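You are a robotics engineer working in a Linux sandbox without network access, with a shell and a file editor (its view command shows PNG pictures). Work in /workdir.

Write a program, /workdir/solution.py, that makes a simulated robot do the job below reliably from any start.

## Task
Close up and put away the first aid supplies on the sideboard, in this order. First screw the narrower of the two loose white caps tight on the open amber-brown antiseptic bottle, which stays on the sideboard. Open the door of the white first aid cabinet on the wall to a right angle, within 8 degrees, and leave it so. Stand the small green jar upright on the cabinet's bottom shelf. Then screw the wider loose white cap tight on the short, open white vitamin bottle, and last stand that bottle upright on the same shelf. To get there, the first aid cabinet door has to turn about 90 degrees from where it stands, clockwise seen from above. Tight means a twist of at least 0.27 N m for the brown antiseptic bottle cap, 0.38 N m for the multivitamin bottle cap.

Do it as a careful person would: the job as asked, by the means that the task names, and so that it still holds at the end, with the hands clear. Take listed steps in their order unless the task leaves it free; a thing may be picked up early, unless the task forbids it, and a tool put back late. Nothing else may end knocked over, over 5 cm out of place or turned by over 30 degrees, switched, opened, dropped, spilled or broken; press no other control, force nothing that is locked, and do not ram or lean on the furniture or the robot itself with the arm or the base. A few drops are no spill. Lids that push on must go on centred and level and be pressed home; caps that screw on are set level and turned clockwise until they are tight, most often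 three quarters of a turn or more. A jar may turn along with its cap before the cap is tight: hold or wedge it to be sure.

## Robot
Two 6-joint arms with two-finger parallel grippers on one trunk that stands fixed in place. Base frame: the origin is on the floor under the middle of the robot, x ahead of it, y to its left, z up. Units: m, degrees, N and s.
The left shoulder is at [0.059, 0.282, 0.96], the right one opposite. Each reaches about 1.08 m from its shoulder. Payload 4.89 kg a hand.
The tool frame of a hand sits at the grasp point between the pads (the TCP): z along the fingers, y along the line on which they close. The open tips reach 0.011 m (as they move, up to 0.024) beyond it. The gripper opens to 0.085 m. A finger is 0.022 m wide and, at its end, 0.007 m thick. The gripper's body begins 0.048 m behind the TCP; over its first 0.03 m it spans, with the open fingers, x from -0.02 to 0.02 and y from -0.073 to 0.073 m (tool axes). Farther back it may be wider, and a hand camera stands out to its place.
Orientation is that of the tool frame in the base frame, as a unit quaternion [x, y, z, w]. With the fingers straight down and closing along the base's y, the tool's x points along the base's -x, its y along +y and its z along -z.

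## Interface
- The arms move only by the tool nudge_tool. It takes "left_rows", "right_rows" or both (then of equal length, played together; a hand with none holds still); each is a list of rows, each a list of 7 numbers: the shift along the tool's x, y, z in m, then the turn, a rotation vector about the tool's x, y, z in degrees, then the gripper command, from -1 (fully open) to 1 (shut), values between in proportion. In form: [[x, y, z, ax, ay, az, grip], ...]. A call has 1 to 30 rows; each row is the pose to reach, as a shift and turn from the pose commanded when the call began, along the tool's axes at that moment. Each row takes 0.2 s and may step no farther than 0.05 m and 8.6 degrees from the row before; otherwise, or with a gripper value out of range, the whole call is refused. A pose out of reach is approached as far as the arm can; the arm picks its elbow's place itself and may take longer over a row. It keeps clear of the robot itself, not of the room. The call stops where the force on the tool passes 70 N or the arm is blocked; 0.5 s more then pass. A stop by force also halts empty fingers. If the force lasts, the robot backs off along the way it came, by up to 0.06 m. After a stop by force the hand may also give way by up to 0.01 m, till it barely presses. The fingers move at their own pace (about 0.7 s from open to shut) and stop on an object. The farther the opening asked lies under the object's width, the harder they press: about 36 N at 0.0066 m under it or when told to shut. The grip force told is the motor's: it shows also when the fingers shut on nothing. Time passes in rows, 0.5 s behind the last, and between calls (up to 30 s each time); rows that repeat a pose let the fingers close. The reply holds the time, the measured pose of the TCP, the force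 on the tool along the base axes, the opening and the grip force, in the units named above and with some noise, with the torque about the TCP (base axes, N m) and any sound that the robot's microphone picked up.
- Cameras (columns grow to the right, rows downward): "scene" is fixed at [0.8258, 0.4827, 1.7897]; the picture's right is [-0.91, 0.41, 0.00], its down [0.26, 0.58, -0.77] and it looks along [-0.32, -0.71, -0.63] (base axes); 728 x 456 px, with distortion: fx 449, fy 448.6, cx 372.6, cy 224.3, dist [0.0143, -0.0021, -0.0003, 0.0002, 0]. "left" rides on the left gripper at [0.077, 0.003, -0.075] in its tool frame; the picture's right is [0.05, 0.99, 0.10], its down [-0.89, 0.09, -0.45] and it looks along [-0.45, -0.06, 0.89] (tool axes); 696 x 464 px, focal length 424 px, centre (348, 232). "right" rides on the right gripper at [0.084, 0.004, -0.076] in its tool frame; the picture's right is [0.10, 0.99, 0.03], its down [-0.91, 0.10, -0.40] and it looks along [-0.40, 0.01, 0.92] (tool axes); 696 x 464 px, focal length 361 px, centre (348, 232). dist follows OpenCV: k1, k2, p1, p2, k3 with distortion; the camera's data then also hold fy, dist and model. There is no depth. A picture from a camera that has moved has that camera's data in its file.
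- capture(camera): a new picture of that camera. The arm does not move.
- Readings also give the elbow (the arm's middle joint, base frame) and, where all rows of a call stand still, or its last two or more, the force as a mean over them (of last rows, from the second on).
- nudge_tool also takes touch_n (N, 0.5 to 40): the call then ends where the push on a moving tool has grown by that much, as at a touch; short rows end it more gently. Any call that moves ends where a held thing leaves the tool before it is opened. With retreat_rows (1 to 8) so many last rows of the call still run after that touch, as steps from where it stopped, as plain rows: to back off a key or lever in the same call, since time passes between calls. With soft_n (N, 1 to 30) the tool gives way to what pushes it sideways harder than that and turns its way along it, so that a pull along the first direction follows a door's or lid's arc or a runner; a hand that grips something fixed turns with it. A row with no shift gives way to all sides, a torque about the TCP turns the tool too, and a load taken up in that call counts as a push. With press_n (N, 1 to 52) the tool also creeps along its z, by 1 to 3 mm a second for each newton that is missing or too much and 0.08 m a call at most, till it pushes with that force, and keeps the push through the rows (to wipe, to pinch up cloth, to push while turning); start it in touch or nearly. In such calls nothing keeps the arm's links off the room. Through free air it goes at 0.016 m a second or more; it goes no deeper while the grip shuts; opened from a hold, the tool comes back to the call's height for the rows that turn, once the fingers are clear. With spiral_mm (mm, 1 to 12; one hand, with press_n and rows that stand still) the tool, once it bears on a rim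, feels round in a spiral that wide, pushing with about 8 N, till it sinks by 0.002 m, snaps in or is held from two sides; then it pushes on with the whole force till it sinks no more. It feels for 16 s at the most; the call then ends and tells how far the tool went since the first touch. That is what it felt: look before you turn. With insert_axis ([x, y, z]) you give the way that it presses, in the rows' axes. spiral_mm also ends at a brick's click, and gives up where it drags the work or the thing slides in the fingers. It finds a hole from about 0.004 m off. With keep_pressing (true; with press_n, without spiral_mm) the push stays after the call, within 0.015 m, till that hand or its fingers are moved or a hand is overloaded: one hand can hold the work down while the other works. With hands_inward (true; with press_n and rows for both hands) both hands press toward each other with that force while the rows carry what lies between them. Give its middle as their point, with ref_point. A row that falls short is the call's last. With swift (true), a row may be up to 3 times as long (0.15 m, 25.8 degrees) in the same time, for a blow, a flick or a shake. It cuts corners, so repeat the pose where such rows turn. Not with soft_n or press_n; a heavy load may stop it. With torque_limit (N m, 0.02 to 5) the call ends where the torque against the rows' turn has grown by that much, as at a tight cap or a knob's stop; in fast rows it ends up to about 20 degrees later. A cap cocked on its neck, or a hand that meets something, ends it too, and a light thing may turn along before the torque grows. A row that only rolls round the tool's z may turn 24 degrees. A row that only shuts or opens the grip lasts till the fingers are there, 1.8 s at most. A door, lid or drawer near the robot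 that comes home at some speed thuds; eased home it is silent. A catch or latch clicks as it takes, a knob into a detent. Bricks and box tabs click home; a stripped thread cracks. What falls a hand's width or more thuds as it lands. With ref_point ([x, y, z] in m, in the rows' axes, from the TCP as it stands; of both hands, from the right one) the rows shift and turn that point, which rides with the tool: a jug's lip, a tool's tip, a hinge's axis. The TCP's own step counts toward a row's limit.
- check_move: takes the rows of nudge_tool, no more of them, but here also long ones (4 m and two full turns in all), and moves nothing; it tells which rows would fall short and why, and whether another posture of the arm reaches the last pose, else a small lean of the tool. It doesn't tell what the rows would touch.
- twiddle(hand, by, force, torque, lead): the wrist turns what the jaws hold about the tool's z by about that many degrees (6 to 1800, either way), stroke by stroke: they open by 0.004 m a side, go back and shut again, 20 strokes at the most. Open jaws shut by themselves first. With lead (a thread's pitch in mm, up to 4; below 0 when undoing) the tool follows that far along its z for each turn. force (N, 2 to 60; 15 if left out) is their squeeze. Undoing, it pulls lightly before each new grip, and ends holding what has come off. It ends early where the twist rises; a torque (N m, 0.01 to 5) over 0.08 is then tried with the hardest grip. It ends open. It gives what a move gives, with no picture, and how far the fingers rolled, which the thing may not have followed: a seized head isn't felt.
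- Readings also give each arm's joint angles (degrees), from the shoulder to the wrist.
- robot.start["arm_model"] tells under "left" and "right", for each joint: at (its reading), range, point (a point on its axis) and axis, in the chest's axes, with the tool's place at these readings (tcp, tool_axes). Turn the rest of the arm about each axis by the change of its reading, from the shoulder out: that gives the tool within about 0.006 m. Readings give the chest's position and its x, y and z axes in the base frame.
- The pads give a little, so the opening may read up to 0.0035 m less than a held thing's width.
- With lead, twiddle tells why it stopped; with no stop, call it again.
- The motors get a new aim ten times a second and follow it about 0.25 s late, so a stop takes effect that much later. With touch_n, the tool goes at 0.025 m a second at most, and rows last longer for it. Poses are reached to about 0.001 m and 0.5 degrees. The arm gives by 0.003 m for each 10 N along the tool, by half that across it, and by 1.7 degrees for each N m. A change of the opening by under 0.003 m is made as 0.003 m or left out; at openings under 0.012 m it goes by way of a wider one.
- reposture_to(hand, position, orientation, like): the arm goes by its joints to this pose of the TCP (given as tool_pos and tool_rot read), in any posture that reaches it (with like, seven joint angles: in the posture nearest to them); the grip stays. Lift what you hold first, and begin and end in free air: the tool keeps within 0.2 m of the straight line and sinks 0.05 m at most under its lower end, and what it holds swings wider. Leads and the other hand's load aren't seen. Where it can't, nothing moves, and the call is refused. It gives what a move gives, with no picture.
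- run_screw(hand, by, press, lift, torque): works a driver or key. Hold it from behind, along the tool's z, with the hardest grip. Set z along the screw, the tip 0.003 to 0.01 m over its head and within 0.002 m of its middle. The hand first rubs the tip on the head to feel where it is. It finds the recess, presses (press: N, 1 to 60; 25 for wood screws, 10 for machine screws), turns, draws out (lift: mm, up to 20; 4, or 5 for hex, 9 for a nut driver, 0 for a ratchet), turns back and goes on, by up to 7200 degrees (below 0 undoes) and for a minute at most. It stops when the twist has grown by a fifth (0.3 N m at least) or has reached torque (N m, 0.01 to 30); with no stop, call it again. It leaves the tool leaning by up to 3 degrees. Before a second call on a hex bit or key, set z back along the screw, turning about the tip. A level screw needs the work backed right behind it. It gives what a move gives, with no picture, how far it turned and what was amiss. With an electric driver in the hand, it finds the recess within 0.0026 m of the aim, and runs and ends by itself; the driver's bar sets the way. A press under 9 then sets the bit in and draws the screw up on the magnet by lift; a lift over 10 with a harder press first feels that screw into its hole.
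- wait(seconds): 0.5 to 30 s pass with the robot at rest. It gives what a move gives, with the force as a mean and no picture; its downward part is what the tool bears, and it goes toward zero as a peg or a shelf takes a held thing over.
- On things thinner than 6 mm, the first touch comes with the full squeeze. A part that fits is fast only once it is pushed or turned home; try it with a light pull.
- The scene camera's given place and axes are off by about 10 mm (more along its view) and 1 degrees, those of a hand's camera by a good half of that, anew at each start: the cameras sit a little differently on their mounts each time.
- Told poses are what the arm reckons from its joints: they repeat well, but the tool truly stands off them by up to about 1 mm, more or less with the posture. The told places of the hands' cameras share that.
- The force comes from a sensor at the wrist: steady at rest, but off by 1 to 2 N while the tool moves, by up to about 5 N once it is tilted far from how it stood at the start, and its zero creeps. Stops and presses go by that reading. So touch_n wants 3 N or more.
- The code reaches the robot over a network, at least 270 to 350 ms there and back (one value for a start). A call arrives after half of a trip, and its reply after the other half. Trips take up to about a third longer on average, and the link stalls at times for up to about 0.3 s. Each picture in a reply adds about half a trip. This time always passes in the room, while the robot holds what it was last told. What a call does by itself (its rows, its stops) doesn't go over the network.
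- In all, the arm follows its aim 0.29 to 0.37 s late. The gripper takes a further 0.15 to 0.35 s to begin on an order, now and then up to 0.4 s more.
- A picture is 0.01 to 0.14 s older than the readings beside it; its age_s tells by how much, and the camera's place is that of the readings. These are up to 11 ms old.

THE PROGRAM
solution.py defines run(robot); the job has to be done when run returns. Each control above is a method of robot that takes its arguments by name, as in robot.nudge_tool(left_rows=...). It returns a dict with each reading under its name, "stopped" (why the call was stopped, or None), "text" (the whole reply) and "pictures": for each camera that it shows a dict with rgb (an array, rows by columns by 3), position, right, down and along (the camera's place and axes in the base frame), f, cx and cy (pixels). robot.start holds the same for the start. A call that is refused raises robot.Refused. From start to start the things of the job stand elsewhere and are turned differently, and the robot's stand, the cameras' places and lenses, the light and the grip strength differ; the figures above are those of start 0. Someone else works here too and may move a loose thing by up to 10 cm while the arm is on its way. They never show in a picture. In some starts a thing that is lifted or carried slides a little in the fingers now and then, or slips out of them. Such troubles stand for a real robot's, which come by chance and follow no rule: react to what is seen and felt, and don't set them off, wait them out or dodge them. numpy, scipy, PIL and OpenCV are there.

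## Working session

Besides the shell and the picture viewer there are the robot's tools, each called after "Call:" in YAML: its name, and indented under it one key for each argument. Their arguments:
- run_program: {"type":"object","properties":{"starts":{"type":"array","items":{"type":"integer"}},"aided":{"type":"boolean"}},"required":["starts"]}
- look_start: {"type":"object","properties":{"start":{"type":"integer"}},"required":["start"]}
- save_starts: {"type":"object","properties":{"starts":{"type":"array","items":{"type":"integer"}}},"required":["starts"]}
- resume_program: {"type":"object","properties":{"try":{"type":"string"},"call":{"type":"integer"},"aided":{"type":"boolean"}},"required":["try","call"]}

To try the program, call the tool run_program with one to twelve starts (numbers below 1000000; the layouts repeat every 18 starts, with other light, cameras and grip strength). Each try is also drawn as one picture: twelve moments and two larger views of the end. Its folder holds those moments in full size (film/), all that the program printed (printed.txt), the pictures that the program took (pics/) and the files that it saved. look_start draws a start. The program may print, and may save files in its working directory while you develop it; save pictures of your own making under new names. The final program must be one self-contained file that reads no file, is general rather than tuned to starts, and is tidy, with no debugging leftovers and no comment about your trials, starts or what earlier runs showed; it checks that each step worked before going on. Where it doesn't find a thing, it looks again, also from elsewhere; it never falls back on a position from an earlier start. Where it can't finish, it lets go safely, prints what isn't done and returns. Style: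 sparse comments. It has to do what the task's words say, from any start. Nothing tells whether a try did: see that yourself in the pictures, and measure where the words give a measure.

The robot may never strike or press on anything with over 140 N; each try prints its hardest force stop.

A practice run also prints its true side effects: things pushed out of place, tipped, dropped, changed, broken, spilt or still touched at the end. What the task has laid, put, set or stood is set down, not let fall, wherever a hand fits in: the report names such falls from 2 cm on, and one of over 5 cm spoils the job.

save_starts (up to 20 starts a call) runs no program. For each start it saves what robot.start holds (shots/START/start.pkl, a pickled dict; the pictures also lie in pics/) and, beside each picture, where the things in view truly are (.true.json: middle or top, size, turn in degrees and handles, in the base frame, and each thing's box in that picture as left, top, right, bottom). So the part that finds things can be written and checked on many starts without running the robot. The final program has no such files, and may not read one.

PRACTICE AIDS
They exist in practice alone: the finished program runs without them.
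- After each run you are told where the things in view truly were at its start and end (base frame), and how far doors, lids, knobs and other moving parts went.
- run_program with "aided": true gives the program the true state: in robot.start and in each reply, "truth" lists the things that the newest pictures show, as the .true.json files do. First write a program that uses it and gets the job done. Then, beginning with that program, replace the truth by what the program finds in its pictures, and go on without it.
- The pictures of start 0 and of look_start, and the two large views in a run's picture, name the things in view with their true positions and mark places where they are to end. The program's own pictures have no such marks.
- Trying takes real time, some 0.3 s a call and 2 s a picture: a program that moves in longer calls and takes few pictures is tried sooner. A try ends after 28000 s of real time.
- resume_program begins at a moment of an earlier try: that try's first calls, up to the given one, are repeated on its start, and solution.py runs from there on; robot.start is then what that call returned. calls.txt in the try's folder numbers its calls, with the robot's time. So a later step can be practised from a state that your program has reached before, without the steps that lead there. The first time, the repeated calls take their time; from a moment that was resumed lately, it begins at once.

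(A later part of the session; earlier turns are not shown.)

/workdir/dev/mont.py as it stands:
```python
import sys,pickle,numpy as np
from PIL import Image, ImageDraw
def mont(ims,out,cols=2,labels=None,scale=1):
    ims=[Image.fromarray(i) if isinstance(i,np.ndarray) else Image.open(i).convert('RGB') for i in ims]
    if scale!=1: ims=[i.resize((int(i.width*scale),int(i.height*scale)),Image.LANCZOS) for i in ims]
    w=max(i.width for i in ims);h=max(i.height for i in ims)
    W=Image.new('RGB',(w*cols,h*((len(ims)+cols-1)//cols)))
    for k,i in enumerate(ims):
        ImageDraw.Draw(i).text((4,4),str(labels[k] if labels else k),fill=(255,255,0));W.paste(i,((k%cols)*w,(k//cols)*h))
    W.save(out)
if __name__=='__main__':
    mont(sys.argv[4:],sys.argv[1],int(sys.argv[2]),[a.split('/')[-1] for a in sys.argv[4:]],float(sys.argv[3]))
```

Call:
run_program:
  starts: [415,420,423,425,426,427,428,429,430,431]

```text
start 415: the program ran to its end; ended at 631 s after 180 calls; force stops 0; side effects: none; picture: runs/044_start415/film.png
truly, at the start (base frame, m): brown antiseptic bottle middle [0.873, -0.108, 0.872], turned 160.0 degrees; first aid cabinet door middle [0.874, -0.007, 1.355], turned to 0.0 degrees (shut 0.0, open 105.0); green balm jar middle [0.714, 0.15, 0.831], turned 96.0 degrees; multivitamin bottle middle [0.645, 0.087, 0.854], turned -95.0 degrees
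truly, at the end (base frame, m): brown antiseptic bottle middle [0.874, -0.108, 0.872], turned 152.0 degrees; first aid cabinet door middle [0.696, 0.182, 1.355], turned to 91.9 degrees (shut 0.0, open 105.0); green balm jar middle [0.916, 0.001, 1.163], turned 27.0 degrees; bottom first aid cabinet shelf top [0.947, -0.01, 1.138], turned -93.0 degrees; multivitamin bottle middle [0.92, -0.09, 1.186], turned -87.0 degrees
truly, parts that move: first aid cabinet door turns from 0 (shut) to 105 (open) degrees: 0 at the start, 0 to 91.9 on the way, 91.9 at the end; kitchen scale tare button slides from 0 (shut) to 2 (open) mm: -0 at the start, -0 to -0 on the way, -0 at the end; surface cleaner bottle trigger turns from 0 (shut) to 20 (open) degrees: -0 at the start, -0 to -0 on the way, -0 at the end; right sideboard door turns from 0 (shut) to 108 (open) degrees: 0 at the start, 0 to 0 on the way, 0 at the end; top sideboard drawer slides from 0 (shut) to 308 (open) mm: 0 at the start, 0 to 0 on the way, 0 at the end
DONE 9 cpu 89

start 420: the program ran to its end; ended at 1524 s after 361 calls; force stops 0; side effects: none; picture: runs/044_start420/film.png
truly, at the start (base frame, m): brown antiseptic bottle middle [0.718, 0.515, 0.873], turned -124.0 degrees; first aid cabinet door middle [0.661, 0.541, 1.357], turned to 0.0 degrees (shut 0.0, open 105.0); green balm jar middle [0.482, 0.54, 0.832], turned 129.0 degrees; multivitamin bottle middle [0.5, 0.364, 0.855], turned 74.0 degrees
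truly, at the end (base frame, m): brown antiseptic bottle middle [0.722, 0.518, 0.873], turned -136.0 degrees; first aid cabinet door middle [0.403, 0.558, 1.357], turned to 91.7 degrees (shut 0.0, open 105.0); green balm jar middle [0.746, 0.504, 1.164], turned 30.0 degrees; bottom first aid cabinet shelf top [0.717, 0.588, 1.139], turned -50.0 degrees; multivitamin bottle middle [0.683, 0.569, 1.187], turned 90.0 degrees
truly, parts that move: first aid cabinet door turns from 0 (shut) to 105 (open) degrees: 0 at the start, 0 to 91.7 on the way, 91.7 at the end; kitchen scale tare button slides from 0 (shut) to 2 (open) mm: -0 at the start, -0 to -0 on the way, -0 at the end; surface cleaner bottle trigger turns from 0 (shut) to 20 (open) degrees: -0 at the start, -0 to -0 on the way, -0 at the end; right sideboard door turns from 0 (shut) to 108 (open) degrees: 0 at the start, 0 to 0 on the way, 0 at the end
TROUBLE # 168 the green jar has slipped
TROUBLE # 195 the left arm finds no free way
# after 251 REFUSED reposture_to [ 33. -8. 0. 81. 48. -12. 23.] it found no way there; nothing moved
# after 253 REFUSED reposture_to [ 28. -4. 0. 77. 54. -11. 27.] it found no way there; nothing moved
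TROUBLE # 321 the vitamin bottle is not where it should be
DONE 9 cpu 257

start 423: the program ran to its end; ended at 650 s after 175 calls; force stops 0; side effects: none; picture: runs/044_start423/film.png
truly, at the start (base frame, m): brown antiseptic bottle middle [0.759, -0.104, 0.864], turned 61.0 degrees; first aid cabinet door middle [0.804, -0.131, 1.348], turned to 0.0 degrees (shut 0.0, open 105.0); green balm jar middle [0.642, 0.058, 0.823], turned 66.0 degrees; multivitamin bottle middle [0.733, -0.275, 0.846], turned 176.0 degrees
truly, at the end (base frame, m): brown antiseptic bottle middle [0.761, -0.106, 0.864], turned 55.0 degrees; first aid cabinet door middle [0.633, 0.063, 1.348], turned to 91.7 degrees (shut 0.0, open 105.0); green balm jar middle [0.85, -0.129, 1.155], turned 67.0 degrees; bottom first aid cabinet shelf top [0.877, -0.137, 1.13], turned -95.0 degrees; multivitamin bottle middle [0.845, -0.219, 1.178], turned 178.0 degrees
truly, parts that move: first aid cabinet door turns from 0 (shut) to 105 (open) degrees: 0 at the start, 0 to 91.7 on the way, 91.7 at the end; kitchen scale tare button slides from 0 (shut) to 2 (open) mm: -0 at the start, -0 to -0 on the way, -0 at the end; surface cleaner bottle trigger turns from 0 (shut) to 20 (open) degrees: -0 at the start, -0 to -0 on the way, -0 at the end; right sideboard door turns from 0 (shut) to 108 (open) degrees: 0 at the start, 0 to 0 on the way, 0 at the end; top sideboard drawer slides from 0 (shut) to 308 (open) mm: 0 at the start, 0 to 0 on the way, 0 at the end
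DONE 9 cpu 106

start 425: the program ran to its end; ended at 646 s after 180 calls; force stops 0; side effects: none; picture: runs/044_start425/film.png
truly, at the start (base frame, m): brown antiseptic bottle middle [0.805, 0.063, 0.859], turned -22.0 degrees; first aid cabinet door middle [0.815, -0.075, 1.343], turned to 0.0 degrees (shut 0.0, open 105.0); green balm jar middle [0.68, 0.047, 0.818], turned 82.0 degrees; multivitamin bottle middle [0.71, -0.073, 0.841], turned -47.0 degrees
truly, at the end (base frame, m): brown antiseptic bottle middle [0.804, 0.063, 0.859], turned -27.0 degrees; first aid cabinet door middle [0.639, 0.115, 1.343], turned to 92.1 degrees (shut 0.0, open 105.0); green balm jar middle [0.862, -0.084, 1.15], turned 88.0 degrees; bottom first aid cabinet shelf top [0.888, -0.079, 1.125], turned -94.0 degrees; multivitamin bottle middle [0.859, -0.167, 1.173], turned -48.0 degrees
truly, parts that move: first aid cabinet door turns from 0 (shut) to 105 (open) degrees: 0 at the start, 0 to 92.1 on the way, 92.1 at the end; kitchen scale tare button slides from 0 (shut) to 2 (open) mm: -0 at the start, -0 to -0 on the way, -0 at the end; surface cleaner bottle trigger turns from 0 (shut) to 20 (open) degrees: -0 at the start, -0 to -0 on the way, -0 at the end; top sideboard drawer slides from 0 (shut) to 308 (open) mm: 0 at the start, 0 to 0 on the way, 0 at the end; right sideboard door turns from 0 (shut) to 108 (open) degrees: 0 at the start, 0 to 0 on the way, 0 at the end
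DONE 9 cpu 102

start 426: the program ran to its end; ended at 925 s after 245 calls; force stops 0; side effects: none; picture: runs/044_start426/film.png
truly, at the start (base frame, m): brown antiseptic bottle middle [0.825, 0.081, 0.865], turned 75.0 degrees; first aid cabinet door middle [0.833, -0.114, 1.349], turned to 0.0 degrees (shut 0.0, open 105.0); green balm jar middle [0.699, 0.028, 0.824], turned 79.0 degrees; multivitamin bottle middle [0.618, 0.06, 0.847], turned 21.0 degrees
truly, at the end (base frame, m): brown antiseptic bottle middle [0.825, 0.082, 0.865], turned 69.0 degrees; first aid cabinet door middle [0.666, 0.083, 1.349], turned to 91.7 degrees (shut 0.0, open 105.0); green balm jar middle [0.878, -0.118, 1.156], turned 5.0 degrees; bottom first aid cabinet shelf top [0.905, -0.122, 1.131], turned -97.0 degrees; multivitamin bottle middle [0.871, -0.2, 1.179], turned 15.0 degrees
truly, parts that move: first aid cabinet door turns from 0 (shut) to 105 (open) degrees: 0 at the start, 0 to 91.7 on the way, 91.7 at the end; kitchen scale tare button slides from 0 (shut) to 2 (open) mm: -0 at the start, -0 to -0 on the way, -0 at the end; surface cleaner bottle trigger turns from 0 (shut) to 20 (open) degrees: -0 at the start, -0 to -0 on the way, -0 at the end; right sideboard door turns from 0 (shut) to 108 (open) degrees: 0 at the start, 0 to 0 on the way, 0 at the end; top sideboard drawer slides from 0 (shut) to 308 (open) mm: 0 at the start, 0 to 0 on the way, 0 at the end
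# 42 nudge_tool {'the left tool went since the first touch': '[-0.0059, 0.0002, 0.0001]'}
# 45 nudge_tool {'the left tool went since the first touch': '[-0.0062, 0.0023, 0.0001]'}
# 48 nudge_tool {'the left tool went since the first touch': '[-0.0061, 0.0009, 0.0001]'}
TROUBLE # 58 the narrow cap does not go onto the neck
DONE 9 cpu 125

start 427: the program ran to its end; ended at 1078 s after 267 calls; force stops 0; side effects: antiseptic bottle was pushed out of place; picture: runs/044_start427/film.png
truly, at the start (base frame, m): brown antiseptic bottle middle [0.818, 0.018, 0.871], turned -98.0 degrees; first aid cabinet door middle [0.851, -0.1, 1.354], turned to 0.0 degrees (shut 0.0, open 105.0); green balm jar middle [0.723, 0.023, 0.83], turned 100.0 degrees; multivitamin bottle middle [0.636, -0.104, 0.853], turned -142.0 degrees
truly, at the end (base frame, m): 
truly, parts that move: first aid cabinet door turns from 0 (shut) to 105 (open) degrees: 0 at the start, 0 to 0 on the way, 0 at the end; kitchen scale tare button slides from 0 (shut) to 2 (open) mm: -0 at the start, -0 to -0 on the way, -0 at the end; surface cleaner bottle trigger turns from 0 (shut) to 20 (open) degrees: -0 at the start, -0 to -0 on the way, -0 at the end; right sideboard door turns from 0 (shut) to 108 (open) degrees: 0 at the start, 0 to 0 on the way, 0 at the end
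# 41 nudge_tool {'stopped': 'stopped in row 5 (right hand): the held thing left the tool', 'heard': 'thud'}
TROUBLE # 46 stopped in row 5 (right hand): the held thing left the tool; the commanded pose is now the measured one
# 84 nudge_tool {'the right tool went since the first touch': '[-0.0064, 0.0015, 0.0]'}
# 87 nudge_tool {'the right tool went since the first touch': '[0.0007, 0.006, 0.0]'}
# 90 nudge_tool {'the right tool went since the first touch': '[-0.0058, 0.0016, 0.0]'}
TROUBLE # 99 the narrow cap does not go onto the neck
# 141 nudge_tool {'the right tool went since the first touch': '[0.0018, 0.0058, 0.0]'}
# 144 nudge_tool {'the right tool went since the first touch': '[0.0014, 0.0052, 0.0]'}
# 147 nudge_tool {'the right tool went since the first touch': '[-0.006, 0.0014, 0.0]'}
TROUBLE # 156 the narrow cap does not go onto the neck
# 197 nudge_tool {'the right tool went since the first touch': '[-0.0058, 0.0018, 0.0]'}
# 200 nudge_tool {'the right tool went since the first touch': '[0.001, 0.0058, 0.0]'}
# 203 nudge_tool {'the right tool went since the first touch': '[0.0018, 0.0055, 0.0]'}
TROUBLE # 212 the narrow cap does not go onto the neck
# 252 nudge_tool {'the right tool went since the first touch': '[0.0012, 0.006, 0.0]'}
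# 255 nudge_tool {'the right tool went since the first touch': '[0.0013, 0.0055, 0.0001]'}
# 258 nudge_tool {'the right tool went since the first touch': '[0.0013, 0.0061, 0.0]'}
TROUBLE # 267 the narrow cap does not go onto the neck
<run_path>.Trouble: the narrow cap does not go onto the neck

FAILED 1 cpu 129

start 428: the program ran to its end; ended at 640 s after 170 calls; force stops 0; side effects: none; picture: runs/044_start428/film.png
truly, at the start (base frame, m): brown antiseptic bottle middle [0.829, 0.068, 0.862], turned -175.0 degrees; first aid cabinet door middle [0.817, -0.148, 1.345], turned to 0.0 degrees (shut 0.0, open 105.0); green balm jar middle [0.685, 0.0, 0.821], turned 76.0 degrees; multivitamin bottle middle [0.64, -0.148, 0.844], turned -38.0 degrees
truly, at the end (base frame, m): brown antiseptic bottle middle [0.83, 0.068, 0.862], turned -175.0 degrees; first aid cabinet door middle [0.651, 0.051, 1.345], turned to 92.1 degrees (shut 0.0, open 105.0); green balm jar middle [0.866, -0.158, 1.153], turned 75.0 degrees; bottom first aid cabinet shelf top [0.89, -0.156, 1.128], turned -97.0 degrees; multivitamin bottle middle [0.857, -0.241, 1.176], turned -28.0 degrees
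truly, parts that move: first aid cabinet door turns from 0 (shut) to 105 (open) degrees: 0 at the start, 0 to 92.1 on the way, 92.1 at the end; kitchen scale tare button slides from 0 (shut) to 2 (open) mm: -0 at the start, -0 to -0 on the way, -0 at the end; surface cleaner bottle trigger turns from 0 (shut) to 20 (open) degrees: -0 at the start, -0 to -0 on the way, -0 at the end; top sideboard drawer slides from 0 (shut) to 308 (open) mm: 0 at the start, 0 to 0 on the way, 0 at the end; right sideboard door turns from 0 (shut) to 108 (open) degrees: 0 at the start, 0 to 0 on the way, 0 at the end
DONE 9 cpu 100

start 429: the program ran to its end; ended at 590 s after 166 calls; force stops 0; side effects: none; picture: runs/044_start429/film.png
truly, at the start (base frame, m): brown antiseptic bottle middle [0.823, 0.173, 0.872], turned -75.0 degrees; first aid cabinet door middle [0.89, -0.069, 1.356], turned to 0.0 degrees (shut 0.0, open 105.0); green balm jar middle [0.738, 0.088, 0.831], turned 72.0 degrees; multivitamin bottle middle [0.684, -0.217, 0.854], turned -14.0 degrees
truly, at the end (base frame, m): brown antiseptic bottle middle [0.825, 0.174, 0.872], turned -72.0 degrees; first aid cabinet door middle [0.716, 0.122, 1.356], turned to 91.8 degrees (shut 0.0, open 105.0); green balm jar middle [0.935, -0.062, 1.163], turned 77.0 degrees; bottom first aid cabinet shelf top [0.963, -0.073, 1.138], turned -94.0 degrees; multivitamin bottle middle [0.937, -0.154, 1.186], turned 10.0 degrees
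truly, parts that move: first aid cabinet door turns from 0 (shut) to 105 (open) degrees: 0 at the start, 0 to 91.8 on the way, 91.8 at the end; kitchen scale tare button slides from 0 (shut) to 2 (open) mm: -0 at the start, -0 to -0 on the way, -0 at the end; surface cleaner bottle trigger turns from 0 (shut) to 20 (open) degrees: -0 at the start, -0 to -0 on the way, -0 at the end; right sideboard door turns from 0 (shut) to 108 (open) degrees: 0 at the start, 0 to 0 on the way, 0 at the end
DONE 9 cpu 91

start 430: the program ran to its end; ended at 646 s after 171 calls; force stops 0; side effects: none; picture: runs/044_start430/film.png
truly, at the start (base frame, m): brown antiseptic bottle middle [0.82, 0.174, 0.861], turned 102.0 degrees; first aid cabinet door middle [0.827, -0.061, 1.345], turned to 0.0 degrees (shut 0.0, open 105.0); green balm jar middle [0.671, 0.061, 0.82], turned 90.0 degrees; multivitamin bottle middle [0.713, -0.265, 0.843], turned 134.0 degrees
truly, at the end (base frame, m): brown antiseptic bottle middle [0.821, 0.175, 0.861], turned 101.0 degrees; first aid cabinet door middle [0.632, 0.109, 1.345], turned to 91.8 degrees (shut 0.0, open 105.0); green balm jar middle [0.87, -0.065, 1.152], turned 110.0 degrees; bottom first aid cabinet shelf top [0.9, -0.058, 1.127], turned -88.0 degrees; multivitamin bottle middle [0.88, -0.147, 1.175], turned 164.0 degrees
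truly, parts that move: first aid cabinet door turns from 0 (shut) to 105 (open) degrees: 0 at the start, 0 to 91.8 on the way, 91.8 at the end; kitchen scale tare button slides from 0 (shut) to 2 (open) mm: -0 at the start, -0 to -0 on the way, -0 at the end; surface cleaner bottle trigger turns from 0 (shut) to 20 (open) degrees: -0 at the start, -0 to -0 on the way, -0 at the end; right sideboard door turns from 0 (shut) to 108 (open) degrees: 0 at the start, 0 to 0 on the way, 0 at the end
DONE 9 cpu 126

start 431: the program ran to its end; ended at 679 s after 196 calls; force stops 0; side effects: none; picture: runs/044_start431/film.png
truly, at the start (base frame, m): brown antiseptic bottle middle [0.914, -0.272, 0.87], turned -56.0 degrees; first aid cabinet door middle [0.85, -0.126, 1.354], turned to 0.0 degrees (shut 0.0, open 105.0); green balm jar middle [0.705, 0.036, 0.829], turned 89.0 degrees; multivitamin bottle middle [0.678, -0.044, 0.852], turned 74.0 degrees
truly, at the end (base frame, m): brown antiseptic bottle middle [0.915, -0.272, 0.87], turned -55.0 degrees; first aid cabinet door middle [0.68, 0.07, 1.354], turned to 92.2 degrees (shut 0.0, open 105.0); green balm jar middle [0.888, -0.211, 1.161], turned 25.0 degrees; bottom first aid cabinet shelf top [0.923, -0.132, 1.136], turned -95.0 degrees; multivitamin bottle middle [0.9, -0.13, 1.184], turned 65.0 degrees
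truly, parts that move: first aid cabinet door turns from 0 (shut) to 105 (open) degrees: 0 at the start, 0 to 92.2 on the way, 92.2 at the end; kitchen scale tare button slides from 0 (shut) to 2 (open) mm: -0 at the start, -0 to -0 on the way, -0 at the end; surface cleaner bottle trigger turns from 0 (shut) to 20 (open) degrees: -0 at the start, -0 to -0 on the way, -0 at the end; right sideboard door turns from 0 (shut) to 108 (open) degrees: 0 at the start, 0 to 0 on the way, 0 at the end; top sideboard drawer slides from 0 (shut) to 308 (open) mm: 0 at the start, 0 to 0 on the way, 0 at the end
DONE 9 cpu 96
```

```bash
cd /workdir && head -40 runs/044_start426/log.txt | cut -c1-220; echo; head -50 runs/044_start427/log.txt | cut -c1-220; cat dev/v.py dev/t30.py
```

```text
things [('gree', [-289, 373, 0], np.float64(nan)), ('anti', [-169, 440, 0], np.float64(nan)), ('narr', [-190, 143, 0], np.float64(nan)), ('vita', [-373, 396, 0], np.float64(nan)), ('wide', [-309, 160, 0], np.float64(nan)
fallen []
kept k0 call 22 t 67
plan r(1, 1) p28- y60>10 [-0.28 0.28] d0.20 | l(1, 1) p80- y-20>20 [-0.28 0.28] d0.16 | l(1, 1) p90- y70>-50 [-0.28 0.28] d0.00
sight #24 antiseptic bottle agr 0.78 wood 0.02 off [-1.9 -2.3 0.9] err [nan nan nan] None
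held # 26 0.0447
held # 28 0.0447
lower [0.7 0.4 0.6]
sight #34 narrow cap agr 0.86 wood 0.00 off [-0.1 0.4 0. ] err [nan nan nan] None
held # 36 0.0299
held # 38 0.0299
sight #39 antiseptic bottle agr 0.39 wood 0.83 off [9. 5.3 0. ] err [nan nan nan] None
sight #39 narrow cap agr 0.71 wood 0.83 off [-0.2 0.6 -0.9] err [nan nan nan] None
touch [0.1 0.2 9.7]
# 42 nudge_tool {'the left tool went since the first touch': '[-0.0059, 0.0002, 0.0001]'}
spiral [-5.8 -0.2 9.9]
touch [-0.2 1.4 9.7]
# 45 nudge_tool {'the left tool went since the first touch': '[-0.0062, 0.0023, 0.0001]'}
spiral [-6.5 2.7 9.8]
touch [0.4 0.1 9.4]
# 48 nudge_tool {'the left tool went since the first touch': '[-0.0061, 0.0009, 0.0001]'}
spiral [-5.6 0.1 9.8]
held # 49 0.0299
TROUBLE # 58 the narrow cap does not go onto the neck
kept t58 call 58 t 246
things [('gree', [-288, 373, 0], np.float64(nan)), ('anti', [-281, 280, 0], np.float64(nan)), ('narr', [-190, 143, 0], np.float64(nan)), ('vita', [-373, 396, 0], np.float64(nan)), ('wide', [-309, 160, 0], np.float64(nan)
fallen []
plan l(-1, 1) p12+ y10>0 [-0.28 0.28] d0.00 | r(1, 1) p80- y-10>10 [-0.28 0.28] d0.16 | r(1, 1) p90- y60>-70 [-0.28 0.28] d0.00
sight #86 antiseptic bottle agr 0.64 wood 0.00 off [ 2. -0.9 0. ] err [nan nan nan] None
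held # 88 0.0447
held # 90 0.0447
lower [ 0.5 0.1 -0. ]
sight #96 narrow cap agr 0.86 wood 0.00 off [ 0.2 -0.3 0. ] err [nan nan nan] None
held # 98 0.0304
held # 100 0.0304
sight #101 antiseptic bottle agr 0.56 wood 0.83 off [1.7 1.1 0. ] err [nan nan nan] None
sight #101 narrow cap agr 0.72 wood 0.83 off [-0.8 0.2 0. ] err [nan nan nan] None
touch [-0.3 0.4 9.5]
spiral [-2.1 -0.8 0.4]
sight #108 narrow cap agr 0.86 wood 0.03 off [-0.6 0.2 0. ] err [nan nan nan] None

things [('gree', [-276, 362, 0], np.float64(nan)), ('anti', [-181, 363, 0], np.float64(nan)), ('narr', [-177, 159, 0], np.float64(nan)), ('vita', [-355, 231, 0], np.float64(nan)), ('wide', [-292, 154, 0], np.float64(nan)
fallen []
kept k0 call 22 t 66
plan l(1, 1) p28- y-20>-30 [-0.33 0.4 ] d0.15 | r(1, 1) p80- y-30>10 [-0.33 0.4 ] d0.29 | r(1, 1) p90- y30>-90 [-0.33 0.4 ] d0.00
sight #26 antiseptic bottle agr 0.69 wood 0.00 off [-0.7 -0.7 1. ] err [nan nan nan] None
held # 28 0.0473
held # 31 0.0473
lower [0.1 0.1 0.8]
sight #37 narrow cap agr 0.86 wood 0.00 off [-0.4 -0.6 0. ] err [nan nan nan] None
held # 39 0.03
# 41 nudge_tool {'stopped': 'stopped in row 5 (right hand): the held thing left the tool', 'heard': 'thud'}
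held # 41 0.0168
TROUBLE # 46 stopped in row 5 (right hand): the held thing left the tool; the commanded pose is now the measured one
kept t46 call 46 t 164
things [('gree', [-276, 362, 0], np.float64(nan)), ('anti', [-330, 401, 0], np.float64(nan)), ('narr', [-212, 228, 0], np.float64(nan)), ('vita', [-355, 231, 0], np.float64(nan)), ('wide', [-292, 154, 0], np.float64(nan)
fallen []
plan l(-1, 1) p3+ y-10>-10 [-0.33 0.4 ] d0.00 | r(1, 1) p90- y-180>-180 [-0.33 0.4 ] d0.21 | r(1, 1) p90- y-180>-310 [-0.33 0.4 ] d0.00
sight #71 antiseptic bottle agr 0.74 wood 0.01 off [-3.1 0.4 0. ] err [nan nan nan] None
sight #76 narrow cap agr 0.81 wood 0.00 off [-0.2 0.4 0. ] err [nan nan nan] None
held # 78 0.03
held # 80 0.03
sight #81 antiseptic bottle agr 0.49 wood 0.07 off [1. 1. 0.] err [nan nan nan] None
sight #81 narrow cap agr 0.74 wood 0.07 off [-0.7 0.6 -0.9] err [nan nan nan] None
touch [-0.3 -0. 9.4]
# 84 nudge_tool {'the right tool went since the first touch': '[-0.0064, 0.0015, 0.0]'}
spiral [-7. 1.2 9.5]
touch [-0.1 -0. 9.2]
# 87 nudge_tool {'the right tool went since the first touch': '[0.0007, 0.006, 0.0]'}
spiral [0.1 5.9 9.4]
touch [ 0.2 -0.8 9.4]
# 90 nudge_tool {'the right tool went since the first touch': '[-0.0058, 0.0016, 0.0]'}
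spiral [-5.7 0.6 9.4]
held # 91 0.03
TROUBLE # 99 the narrow cap does not go onto the neck
kept t99 call 99 t 384
things [('gree', [-276, 362, 0], np.float64(nan)), ('anti', [-330, 401, 0], np.float64(nan)), ('narr', [-212, 228, 0], np.float64(nan)), ('vita', [-355, 231, 0], np.float64(nan)), ('wide', [-292, 154, 0], np.float64(nan)
fallen []
plan l(-1, 1) p3+ y-10>-10 [-0.33 0.4 ] d0.00 | r(1, 1) p90- y150>180 [-0.33 0.4 ] d0.21 | r(1, 1) p90- y-180>-310 [-0.33 0.4 ] d0.00
sight #128 antiseptic bottle agr 0.75 wood 0.00 off [-2.7 0.4 0. ] err [nan nan nan] None
sight #133 narrow cap agr 0.68 wood 0.00 off [-0.2 0.5 0. ] err [nan nan nan] None
held # 135 0.0295
held # 137 0.0295
sight #138 antiseptic bottle agr 0.49 wood 0.05 off [2. 1. 0.] err [nan nan nan] None
sight #138 narrow cap agr 0.76 wood 0.05 off [ 0. 0.8 -0.8] err [nan nan nan] None
touch [ 0.5 -0.1 9.5]
# 141 nudge_tool {'the right tool went since the first touch': '[0.0018, 0.0058, 0.0]'}
spiral [1.4 5.8 9.6]
touch [ 0.1 -0.9 9.6]
# 144 nudge_tool {'the right tool went since the first touch': '[0.0014, 0.0052, 0.0]'}
spiral [1.8 4.6 9.6]
import sys,pickle,numpy as np
sys.path.insert(0,'/workdir/dev')
from mont import mont
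sh=pickle.load(open(f'/workdir/runs/{sys.argv[1]}/shots.pkl','rb'))[1];ns=list(map(int,sys.argv[2:]))
print([p['n'] for p in sh])
ims=[np.clip(p['rgb']*1.3,0,255).astype(np.uint8) for p in sh if p['n'] in ns]
mont(ims,'/workdir/view/a.png',min(len(ims),3 if len(ims)>4 else 2),None,.55 if len(ims)>4 else .7)
from lib import *
def show(run,st,calls):
    j=revive(f'{run}/{st}.pkl');R=pickle.load(open(f'/workdir/runs/{run}/rec.pkl','rb'));print(run,'door',j.room.door/DEG)
    for n in calls:
        if n not in R: continue
        k,a,o=R[n];j.read(o);arm=j.arms['right_rows' in a or a.get('hand')=='right']
        print(n,k,arm.name,len(a.get(arm.name+'_rows',[])),(arm.joints/DEG).round(),arm.pose[:3,3].round(3),j.space(arm,arm.width).clearance(arm.joints[None]).round(3),o['stopped'] and o['stopped'][:20])
    return j
if __name__=='__main__':
    show('029_start312','k7',range(270,283));show('029_start312','k6',range(170,175));show('029_start313','k3',range(118,125))
```

```bash
cd /workdir && python3 dev/v.py 044_start427 37 76 81 133
```

```text
[3, 5, 7, 9, 11, 14, 16, 18, 20, 22, 26, 37, 51, 53, 55, 57, 60, 62, 64, 66, 71, 76, 81, 108, 110, 112, 114, 117, 119, 121, 123, 128, 133, 138, 165, 167, 169, 171, 174, 176, 178, 180, 184, 189, 194, 219, 221, 223, 225, 228, 230, 232, 234, 239, 244, 249]
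```

View /workdir/view/a.png

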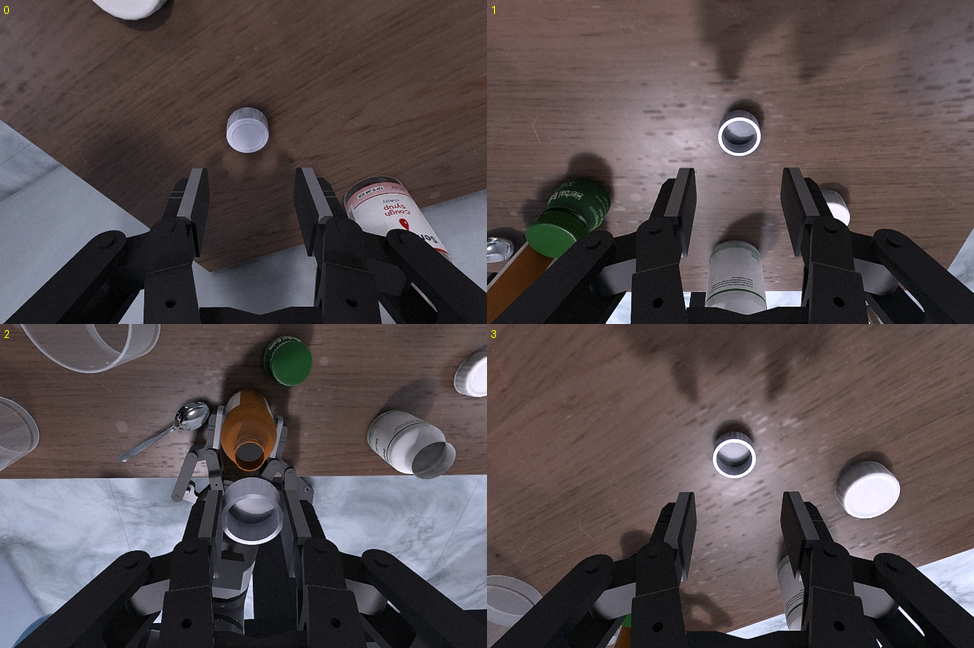

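```bash
cd /workdir && cat src/p4_plans.py
```

```text
# ---------------------------------------------------------------- planning

POSTURES = {(1, 1): 0, (-1, 1): 0.1, (1, -1): 1, (-1, -1): 1}
YAWS = np.arange(-180, 180, 10) * DEG
STANDOFF, LIFT, EXTRA_MOVE, DOOR_TARGET = 0.07, 0.01, 2.5, 91 * DEG

# Ways to take each thing: (pitch of the hand in degrees, camera above or below, height, cost).
CAP_GRIPS = ((90, -1, 0.0025, 0), (80, -1, 0.0044, 0.4), (70, -1, 0.0062, 0.9), (55, -1, 0.0086, 2.0),
             (80, 1, 0.0044, 0.5), (70, 1, 0.0062, 1.0), (55, 1, 0.0086, 2.1))
BROWN_GRIPS = ((3, 1, 0.06, 0), (12, 1, 0.048, 0), (10, 1, 0.075, 0.3), (24, 1, 0.045, 0.2), (30, 1, 0.072, 0.5),
               (28, -1, 0.058, 0), (22, -1, 0.075, 0.2), (35, -1, 0.072, 0.2))
VITAMIN_GRIPS = ((8, 1, 0.05, 0), (15, 1, 0.04, 0), (25, 1, 0.045, 0.3), (28, -1, 0.051, 0.1),
                 (36, -1, 0.038, 0.1), (24, -1, 0.057, 0.4))
JAR_GRIPS = ((21, 1, 0.027, 0), (30, 1, 0.022, 0), (37, -1, 0.025, 0.1), (48, -1, 0.022, 0), (60, 1, 0.024, 0.2),
             (80, -1, 0.024, 0.2), (29, -1, 0.023, 0.3))
GRIPS = {BROWN: BROWN_GRIPS, BROWN_THREAD.closed: BROWN_GRIPS, NARROW_CAP: CAP_GRIPS, JAR: JAR_GRIPS,
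         VITAMIN: VITAMIN_GRIPS, VITAMIN_THREAD.closed: (*VITAMIN_GRIPS, (15, 1, 0.09, 3)), WIDE_CAP: CAP_GRIPS}


@dataclass(frozen=True, eq=False)
class Grip:
    """How a hand holds a thing. A state is the thing's foot and the hand's heading: x, y, z, yaw."""
    arm: Arm
    posture: tuple
    shape: Shape
    local: np.ndarray
    radius: float
    cost: float
    fallen: bool = False

    @property
    def opening(self):
        return round(2 * self.shape.radius + 0.014, 3)

    @cached_property
    def load(self):
        levels = np.linspace(0.006, self.shape.height - 0.003, int(self.shape.height / 0.03) + 2)
        centres = np.vstack([circle(self.shape.radius - 0.005, z, LOAD_RING) for z in levels])
        return np.column_stack([apply(np.linalg.inv(self.local), centres), np.full(len(centres), 0.007)])

    def pose(self, states, back=0.0):
        local = self.shape.fallen @ self.local if self.fallen else self.local
        return yaw_pose(states[..., 3], states[..., :3]) @ local @ make_pose(place=-vector(0, 0, back))

    def joints(self, states, back=0.0):
        return self.arm.inverse(self.pose(states, back), self.posture)

    def state(self, pose, near):
        held = pose @ np.linalg.inv(self.local)
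        return np.append(held[:3, 3], near[3] + wrapped(np.arctan2(held[1, 0], held[0, 0]) - near[3]))


@dataclass(frozen=True)
class Move:
    """A thing is taken at `start`, carried along `path` and lowered to `goal`.

    Where it arrives in another posture, the joints of `change` replace the first leg of the path.
    """
    grip: Grip
    start: np.ndarray
    path: list
    goal: np.ndarray
    arrival: Grip = None
    change: list = None

    def legs(self, start):
        lift = ([start, self.path[0]], self.grip.joints)
        if self.change is None:
            return [lift, (self.path[:], self.grip.joints)]
        return [lift, (self.change, np.asarray), (self.path[1:], self.arrival.joints)]

    def undone(self, shape):
        return Move(replace(self.grip, shape=shape), self.goal, self.path[::-1], self.start)


@dataclass(frozen=True)
class Swing:
    """A hand moves the door by its knob or pushes its inside. A state is door angle and slant."""
    arm: Arm
    posture: tuple
    hinge: np.ndarray
    pushes: bool
    roll: int

    def pose(self, states, back=0.0):
        angle, slant = states[..., 0], states[..., 1]
        if self.pushes:
            touch = vector(DOOR_THICKNESS + 0.011 * np.abs(np.sin(slant)) + 0.4 * back, 0.04 - DOOR_WIDTH, 0.06)
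            at, behind = yaw_pose(slant + np.pi, touch), tip_reach(0) + 0.3 * back
        else:
            at, behind = yaw_pose(slant, KNOB), 0.01 + back
        hand = make_pose(np.column_stack([self.roll * LEFT, self.roll * UP, AHEAD]), vector(-behind, 0, 0))
        return yaw_pose(-angle, self.hinge) @ at @ hand

    def joints(self, states, back=0.0):
        return self.arm.inverse(self.pose(states, back), self.posture)

    @property
    def opening(self):
        return NARROW if self.pushes else 0.05


@lru_cache(None)
def grips_of(shape, arm):
    grips = []
    for posture, (pitch, camera, height, cost) in itertools.product(POSTURES, GRIPS[shape]):
        z = vector(np.cos(pitch * DEG), 0, -np.sin(pitch * DEG))
        x = camera * np.cross(z, LEFT)
        depth = tip_reach(2 * shape.radius) if GRIPS[shape] is CAP_GRIPS else 0.007
        local = make_pose(np.column_stack([x, np.cross(z, x), z]), height * UP - depth * z)
        radius = shape.radius_at(height + np.array([-0.006, 0])).max()
        grips.append(Grip(arm, posture, shape, local, radius, cost + POSTURES[posture]))
    return grips


def grips_for(shape, arms):
    return [grip for arm in arms for grip in grips_of(shape, arm)]


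def headings(feet, yaws=YAWS):
    feet = np.reshape(feet, (-1, 3))
    return np.column_stack([np.repeat(feet, len(yaws), 0), np.tile(yaws, len(feet))])


def raised(states, by):
    return states + (0, 0, by, 0)


def way_in(goals, lift=LIFT):
    """States that lead from outside the cabinet to just over the goals."""
    inward = vector(np.cos(goals[..., 3]), np.sin(goals[..., 3]), 0) @ np.eye(3, 4)
    return np.linspace(raised(goals, lift) - 0.09 * inward, raised(goals, lift), 5)


def wrapped(angle):
    return (angle + np.pi) % (2 * np.pi) - np.pi


def strain(gaps, joints):
    """Cost of poses that are close to something or to a singularity; infinite where not free."""
    cost = (3 * ramp(gaps, 0.02, 0.003) ** 2 + ramp(np.abs(joints[..., 4]), 25 * DEG, 12 * DEG)
            + ramp(joints[..., 2], 30 * DEG, 14 * DEG)
            + ramp(np.minimum(joints - JOINT_LOW, JOINT_HIGH - joints) - JOINT_RESERVE, 5 * DEG, 0).max(-1))
    return np.where(gaps > 0.003, cost, np.inf)


def run_strain(space, joints, door=None):
    """Strain of short runs of poses, which lie along the first axis."""
    gaps = np.where(np.abs(np.diff(joints, axis=0)).max((0, -1)) < 0.6, 1.0, -1.0)
    for row in joints:
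        gaps = np.minimum(gaps, space.clearance(np.where(gaps[..., None] > 0.003, row, np.nan), door))
    return strain(gaps, joints).max(0)


def pairs(grip, starts, taking, goals, leaving, turn=None):
    """For each goal the cheapest start, with that turn between them if one is given: (cost, grip, start, goal)."""
    best, usable = np.argsort(taking)[:min(np.isfinite(taking).sum(), 300)], np.isfinite(leaving)
    if not len(best):
        return []
    starts, goals = starts[best], goals[usable]
    sweep = cdist(grip.joints(goals), grip.joints(starts), "chebyshev")
    total = (grip.cost + leaving[usable, None] + taking[best] + np.where(sweep < 2.4, 0.4 * sweep, np.inf)
             + 2 * cdist(goals[:, :3], starts[:, :3]))
    if turn is not None:
        total[np.abs(wrapped(goals[:, 3:] - starts[:, 3] - turn)) > 6 * DEG] = np.inf
    starts = starts[total.argmin(1)]
    goals = np.column_stack([goals[:, :3], starts[:, 3] + wrapped(goals[:, 3] - starts[:, 3])])
    return [(cost, grip, start, goal) for cost, start, goal in zip(total.min(1), starts, goals) if cost < np.inf]


class Planner:
    """Works out how to do each step in a given room, with idle arms at rest.

    A plan is a list of shifts on the sideboard that prepare the step, and a list of the step's own moves.
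    """

    def __init__(self, arms, room):
        self.arms, self.room = arms, room
        self.ease, self.shifts = lru_cache(self.ease), lru_cache(self.shifts)

    def within(self, room):
        return Planner(self.arms, room)

    def after(self, *moves):
        things = {**self.room.things, **{move.grip.shape: move.goal[:3] for move in moves}}
        return self.within(replace(self.room, things=things))

    def space(self, arm, width, room=None, beside=None, **options):
        other = self.arms[arm is self.arms[0]]
        return Space(arm, room or self.room, width, beside or other.balls(other.rest, tool_balls(NARROW)), **options)

    def access(self, grip, states, beside=None):
        """Strain of bringing the open hand round a thing, or of drawing it back."""
        space = self.space(grip.arm, grip.opening, self.room.without(grip.shape), beside, low=True)
        return run_strain(space, grip.joints(states, np.linspace(0, STANDOFF, 4)[:, None]))

    def carrying(self, grip, beside=None):
        return self.space(grip.arm, 2 * grip.shape.radius, self.room.without(grip.shape), beside,
                          load=grip.load, low=True, lean=(180 if grip.fallen else 70) * DEG)

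    def reachable(self, hand, state, room=None, beside=None):
        space = self.space(hand.arm, hand.opening, room, beside)
        return joint_path(space, hand.arm.rest, hand.joints(state, STANDOFF), quick=True) is not None

    def lifted(self, grip, state, height, beside=None):
        """The state straight above another, as near to that height as there is room."""
        states = state + np.outer(np.linspace(LIFT, np.clip(height, LIFT, 0.1), 19), np.eye(4)[2])
        gaps = self.carrying(grip, beside).clearance(grip.joints(states))
        free = np.logical_and.accumulate(gaps > min(gaps[0] - 0.001, 0.014))
        return states[-1 if free.all() else max(free.sum() - 3, 0)]

    def route(self, grip, start, goal, ending=None, beside=None):
        """A move that lifts the thing no higher than it must; else None."""
        if np.allclose(start, goal):
            return Move(grip, start, [], goal) if self.reachable(grip, goal, self.room.with_thing(grip.shape, goal[:3])) else None
        ending = ending or [raised(goal, LIFT)]
        lifted, last = self.lifted(grip, start, ending[0][2], beside), ending[0]
        for extra in (0, 0.04, 0.16):
            low = np.minimum.reduce([lifted, last, (0.04 - TABLE_DEPTH, 0.04, 1, 9)]) - (0, 0, 0, 0.9)
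            high = np.maximum.reduce([lifted, last, (-0.1, 0.5, 0, -9)]) + (0, 0, extra, 0.9)
            search = Search(self.carrying(grip, beside), low, high, (1, 1, 1, 0.3), grip.joints)
            if path := search.path(lifted, last, (0.016, 0.007), 120):
                free = all(self.reachable(grip, end, self.room.with_thing(grip.shape, end[:3]), beside)
                           for end in (start, goal))
                return Move(grip, start, path + ending[1:], goal) if free else None
        return None

    def reposturing(self, grip, start, goal, ending, arrival):
        """A move for a closed thing, during which it tilts or the arm changes its posture; else None."""
        lifted, space = self.lifted(grip, start, ending[0][2]), self.carrying(grip)
        change = first(joint_path(replace(space, low=False, lean=share * space.lean),
                                  grip.joints(lifted), arrival.joints(ending[0])) for share in (0.6, 1))
        if change and self.reachable(grip, start, self.room.with_thing(grip.shape, start[:3])):
            return Move(grip, start, [lifted] + ending, goal, arrival, change)
        return None

    def ease(self, shape):
        """States of a thing where it stands and at all free spots, and their strain for each grip."""
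        feet = grid(np.arange(0.012 + shape.radius - TABLE_DEPTH, -0.15, 0.025), np.arange(0.04, 0.58, 0.03), [0])
        gaps = self.room.without(shape).loose_distance(feet[:, None] + vector(0, 0, [0.005, 0.05, 0.1]))
        states = headings(np.vstack([self.room.where(shape), feet[gaps.min(1) > shape.radius + 0.015]]))
        brink = 1.2 * ramp(np.minimum(states[:, 0] + TABLE_DEPTH, states[:, 1]) - shape.radius, 0.06, 0.01)
        return states, {grip: self.access(grip, states) + brink for grip in grips_for(shape, self.arms)}

    def shifts(self, shape):
        """For each free spot, the ways to bring a thing there."""
        (states, ease), ways = self.ease(shape), {}
        for grip, costs in ease.items():
            for option in pairs(grip, states[:len(YAWS)], costs[:len(YAWS)], states, costs):
                ways.setdefault(tuple(option[3][:3]), []).append(option)
        return ways

    def takings(self, shape, mover):
        """As `ease`, but with what it costs the planner `mover` to shift the thing to each spot first."""
        states, ease = self.ease(shape)
        extra = [min((option[0] for option in mover.shifts(shape).get(tuple(foot), [])), default=np.inf)
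                 for foot in states[len(YAWS)::len(YAWS), :3]]
        extra = np.repeat(np.append(0, np.add(extra, EXTRA_MOVE)), len(YAWS))
        return states, {grip: costs + extra for grip, costs in ease.items()}

    def shift(self, shape, foot, turn=None):
        """A list of the move, if one is needed, that brings a thing to a place; None if none can."""
        if np.array_equal(foot, self.room.things[shape]):
            return []
        starts, goals, options = headings(self.room.things[shape]), headings(foot), []
        for grip in grips_for(shape, self.arms):
            taking, leaving = self.access(grip, starts), self.access(grip, goals)
            options += cheapest(pairs(grip, starts, taking, goals, leaving, turn), 1)
        move = first(self.route(*option[1:]) for option in cheapest(options, 4))
        return move and [move]

    def returning(self, shape, trail):
        """The plan to bring a thing to the first within reach of these places, each with its turn."""
        moves = first(self.shift(shape, earlier[:3], earlier[3]) for earlier in trail)
        return moves and ([], moves)

    def righting(self, shape, start):
        """The plan to stand a fallen thing up again."""
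        (goals, ease), options = self.ease(shape), []
        for (grip, _), (arrival, leaving) in itertools.product(ease.items(), repeat=2):
            if grip.arm is arrival.arm and np.array_equal(grip.local, arrival.local):
                grip = replace(grip, fallen=True)
                sweep = np.abs(arrival.joints(goals) - grip.joints(start)).max(1)
                costs = self.access(grip, start[None]) + leaving + np.nan_to_num(sweep) + POSTURES[grip.posture]
                options.append((costs.min() + (grip.posture != arrival.posture), grip, goals[costs.argmin()], arrival))
        move = first(self.reposturing(grip, start, goal, [self.lifted(arrival, goal, 0.08), raised(goal, LIFT)], arrival)
                     for _, grip, goal, arrival in cheapest(options, 12))
        return move and ([], [move])

    def shelf_ease(self, shape):
        """States of a thing on the bottom shelf, and for each grip the strain of putting it there."""
        places = grid(shape.radius + np.array([0.031, 0.04]), np.arange(-0.32, -0.05, 0.0075), [SHELF_TOP])
        goals, ease = headings(self.room.hinge + places, np.arange(-54, 55, 6) * DEG), {}
        for grip in grips_for(shape, self.arms):
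            release = self.access(grip, raised(goals, 0.002))
            joints = np.where(np.isfinite(release)[:, None], grip.joints(way_in(goals)), np.nan)
            ease[grip] = (release + run_strain(self.carrying(grip), joints)) / 2
        return goals, ease

    def entry(self, grip, goal):
        """The way into the cabinet, as high as there is room, in case the thing hangs low in the fingers."""
        lifts = np.linspace(LIFT, 0.024, 5)
        ways = np.stack([way_in(goal, lift) for lift in lifts], 1)
        return list(ways[[0, -1], np.argmin(run_strain(self.carrying(grip), grip.joints(ways)) - 150 * lifts)])

    def shelving(self, shape, later=None, mover=None):
        """The plan to stand a thing on the bottom shelf, leaving a good place for a later one."""
        mover, options, crowding = mover or self, [], 0
        (starts, takings), (goals, ease) = self.takings(shape, mover), self.shelf_ease(shape)
        if later:
            others, costs = self.shelf_ease(later)
            costs = np.min([grip.cost + strains for grip, strains in costs.items()], 0)
            apart = np.abs(goals[:, 1:2] - others[:, 1])
            crowding = np.minimum((costs + np.interp(apart, (0, 0.075, 0.09), (50, 2, 0))).min(1), 50)
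        for (arrival, leaving), variety in itertools.product(ease.items(), (0, 1, 1, 2)):
            leaving, spice = leaving + crowding, variety * (1 + 3 * RANDOM.random(len(starts)))
            options += cheapest(pairs(arrival, starts, takings[arrival] + spice, goals, leaving), 1)
            for grip, taking in takings.items():
                if grip.arm is arrival.arm and np.array_equal(grip.local, arrival.local):
                    options.append((3 * EXTRA_MOVE + grip.cost + (taking + spice).min() + leaving.min(),
                                    grip, starts[(taking + spice).argmin()], goals[leaving.argmin()], arrival))
        for _, grip, start, goal, *arrival in cheapest(options, 16):
            ending = self.entry(*arrival or [grip], goal)
            move = (self.reposturing if arrival else self.route)(grip, start, goal, ending, *arrival)
            if move and (shifts := mover.shift(shape, start[:3])) is not None:
                return shifts, [move]
        return None

    def staging(self, shape, later):
        """The plan for the shelf with its shifts made now, before the open door is in their way."""
        return self.within(replace(self.room, door=DOOR_TARGET)).shelving(shape, later, self)

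    def turning(self, thread, grip, foot, beside):
        """The best clockwise stroke round a bottle's axis: (cost, grip, start, end)."""
        states = headings(foot + thread.seat * UP)
        joints = grip.joints(states + np.outer([-0.003, 0, 0], np.eye(4)[2])[:, None], [[0], [0.03], [STANDOFF]])
        room = self.room.without(thread.cap)
        costs = run_strain(self.space(grip.arm, grip.opening, room, beside), joints)
        steady = np.abs(joints[0] - np.roll(joints[0], -1, 0)).max(-1) < 0.6
        ahead = np.maximum.accumulate([np.roll(np.where(steady, costs, np.inf), k) for k in range(14)])
        totals = (ahead + 18 / np.arange(0.01, 14)[:, None])[3:]
        steps, best = np.unravel_index(totals.argmin(), totals.shape)
        end = states[best] - (0, 0, 0, (steps + 3) * (YAWS[1] - YAWS[0]))
        return totals.min() + 2 * grip.cost, grip, states[best], end

    def capping(self, thread):
        """The plan to bring a bottle where both hands have room, to fetch its cap if loose, and to turn it."""
        capped = thread.closed in self.room.things
        bottle = thread.closed if capped else thread.bottle
        states, takings = self.takings(bottle, self)
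        holds = [option for options in self.shifts(bottle).values() for option in options]
        for grip, costs in takings.items():
            holds += [(cost + grip.cost, grip, state, state) for cost, state in zip(costs, states) if cost < np.inf]
        bare, feet = self.within(self.room.without(bottle)), states[::len(YAWS), :3]
        lying = None if capped else headings(self.room.where(thread.cap))
        over, fetchers, screwers, headroom = headings(feet + thread.seat * UP, YAWS[::4]), {}, {}, {}
        for holder, screwer in (self.arms, self.arms[::-1]):
            grips = grips_of(thread.cap, screwer)
            fetchers[holder] = [grip for grip in grips if not capped and np.isfinite(bare.access(grip, lying)).any()]
            costs = np.array([3 * grip.cost + bare.access(grip, over).reshape(len(feet), -1).min(1) for grip in grips])
            for foot, cost in zip(feet, costs.T):
                screwers[holder, tuple(foot)] = [grips[k] for k in np.argsort(cost)[:8] if cost[k] < np.inf]
                headroom[holder, tuple(foot)] = cost.min() if capped or fetchers[holder] else np.inf
        holds = [(cost + headroom[grip.arm, tuple(goal[:3])] - 0.4 * RANDOM.gumbel(), cost, grip, start, goal)
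                 for cost, grip, start, goal in holds]
        found = []
        for _, cost, hold, start, goal in cheapest(holds, 400):
            beside = hold.arm.balls(hold.joints(goal), tool_balls(2 * bottle.radius))
            turns = cheapest([bare.turning(thread, grip, goal[:3], beside) for grip in screwers[hold.arm, tuple(goal[:3])]], 1)
            held, seats = self.within(self.room.with_thing(bottle, goal[:3])), headings(goal[:3] + thread.seat * UP)
            fetches = [(0,)] if capped and turns else []
            for grip in fetchers[hold.arm] if turns else []:
                if np.isfinite(taking := held.access(grip, lying, beside)).any():
                    fetches += pairs(grip, lying, taking, seats, bare.access(grip, seats, beside))
            for fetch in cheapest(fetches, 1):
                found.append((cost + fetch[0] + turns[0][0], (hold, start, goal), fetch[1:], turns[0][1:], beside))
            if len(found) > 40:
                break
        return first(self.capping_moves(*option[1:]) for option in cheapest(found, 12))

    def capping_moves(self, hold, fetch, turn, beside):
        moves, (screw, begin, end) = [self.route(*hold)], turn
        if fetch and all(moves):
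            grip, take, seat = fetch
            hover = grip.state(grip.pose(seat, STANDOFF), seat)
            moves.append(self.after(*moves).route(grip, take, seat, [hover], beside))
        if not all(moves) or not self.after(*moves).reachable(screw, begin, None, beside):
            return None
        shifts = self.shift(moves[0].grip.shape, moves[0].start[:3])
        return None if shifts is None else (shifts, moves + [Move(screw, begin, [], end)])

    def swings(self, start, end):
        """Ways to turn the door from one angle towards another: (cost, swing, states)."""
        angles = np.linspace(start, end, int(abs(end - start) / (5 * DEG)) + 2)
        slants = np.arange(-70, 71, 7) * DEG
        states, options = grid(angles, slants).reshape(len(angles), -1, 2), []
        for arm, posture, pushes, roll in itertools.product(self.arms, POSTURES, (False, end > start > 0.3), (1, -1)):
            swing = Swing(arm, posture, self.room.hinge, pushes, roll)
            space, joints = self.space(arm, swing.opening), swing.joints(states)
            door = angles[:, None] + 2 * DEG * pushes
            along = (strain(space.clearance(joints, door), joints) + slants ** 2) / len(angles)
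            if not np.isfinite(along[0]).any():
                continue
            ends = run_strain(space, swing.joints(states, np.linspace(0, STANDOFF, 4)[:, None, None]), door) / 3
            costs, paths = POSTURES[posture] + pushes + ends[0] + slants ** 2, states[0][:, None]
            for k in range(1, len(angles)):
                change = np.abs(slants[:, None] - slants)
                smooth = (np.abs(joints[k][:, None] - joints[k - 1]).max(-1) < 0.4) & (change < 8 * DEG)
                totals = np.where(smooth, costs + 0.5 * change, np.inf)
                costs = totals.min(1) + along[k]
                paths = np.concatenate([paths[totals.argmin(1)], states[k][:, None]], 1)
                best = np.argmin(costs + ends[k])
                options.append((costs[best] + ends[k, best], swing, paths[best]))
        return cheapest(options, len(options))

    def opening(self, target):
        """The next swing of the door: all the way, or to where another swing can finish."""
        def usable(swing, states):
            return all(self.reachable(swing, state, replace(self.room, door=state[0])) for state in states[[0, -1]])

        @lru_cache(None)
        def finish(angle):
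            whole = [option for option in self.swings(angle, target) if option[2][-1, 0] == target]
            return first(option for option in whole[:4] if usable(*option[1:])) or (np.inf,)

        if finish(self.room.door)[1:]:
            return finish(self.room.door)[1:]
        parts = [(cost + finish(states[-1, 0])[0], swing, states) for cost, swing, states
                 in self.swings(self.room.door, target) if len(states) % 2 and states[-1, 0] < target - 0.2]
        return first(option[1:] for option in cheapest(parts, 6) if usable(*option[1:]))


def cheapest(options, count):
    return sorted((option for option in options if option[0] < np.inf), key=lambda option: option[0])[:count]


def first(results):
    return next(filter(None, results), None)
```

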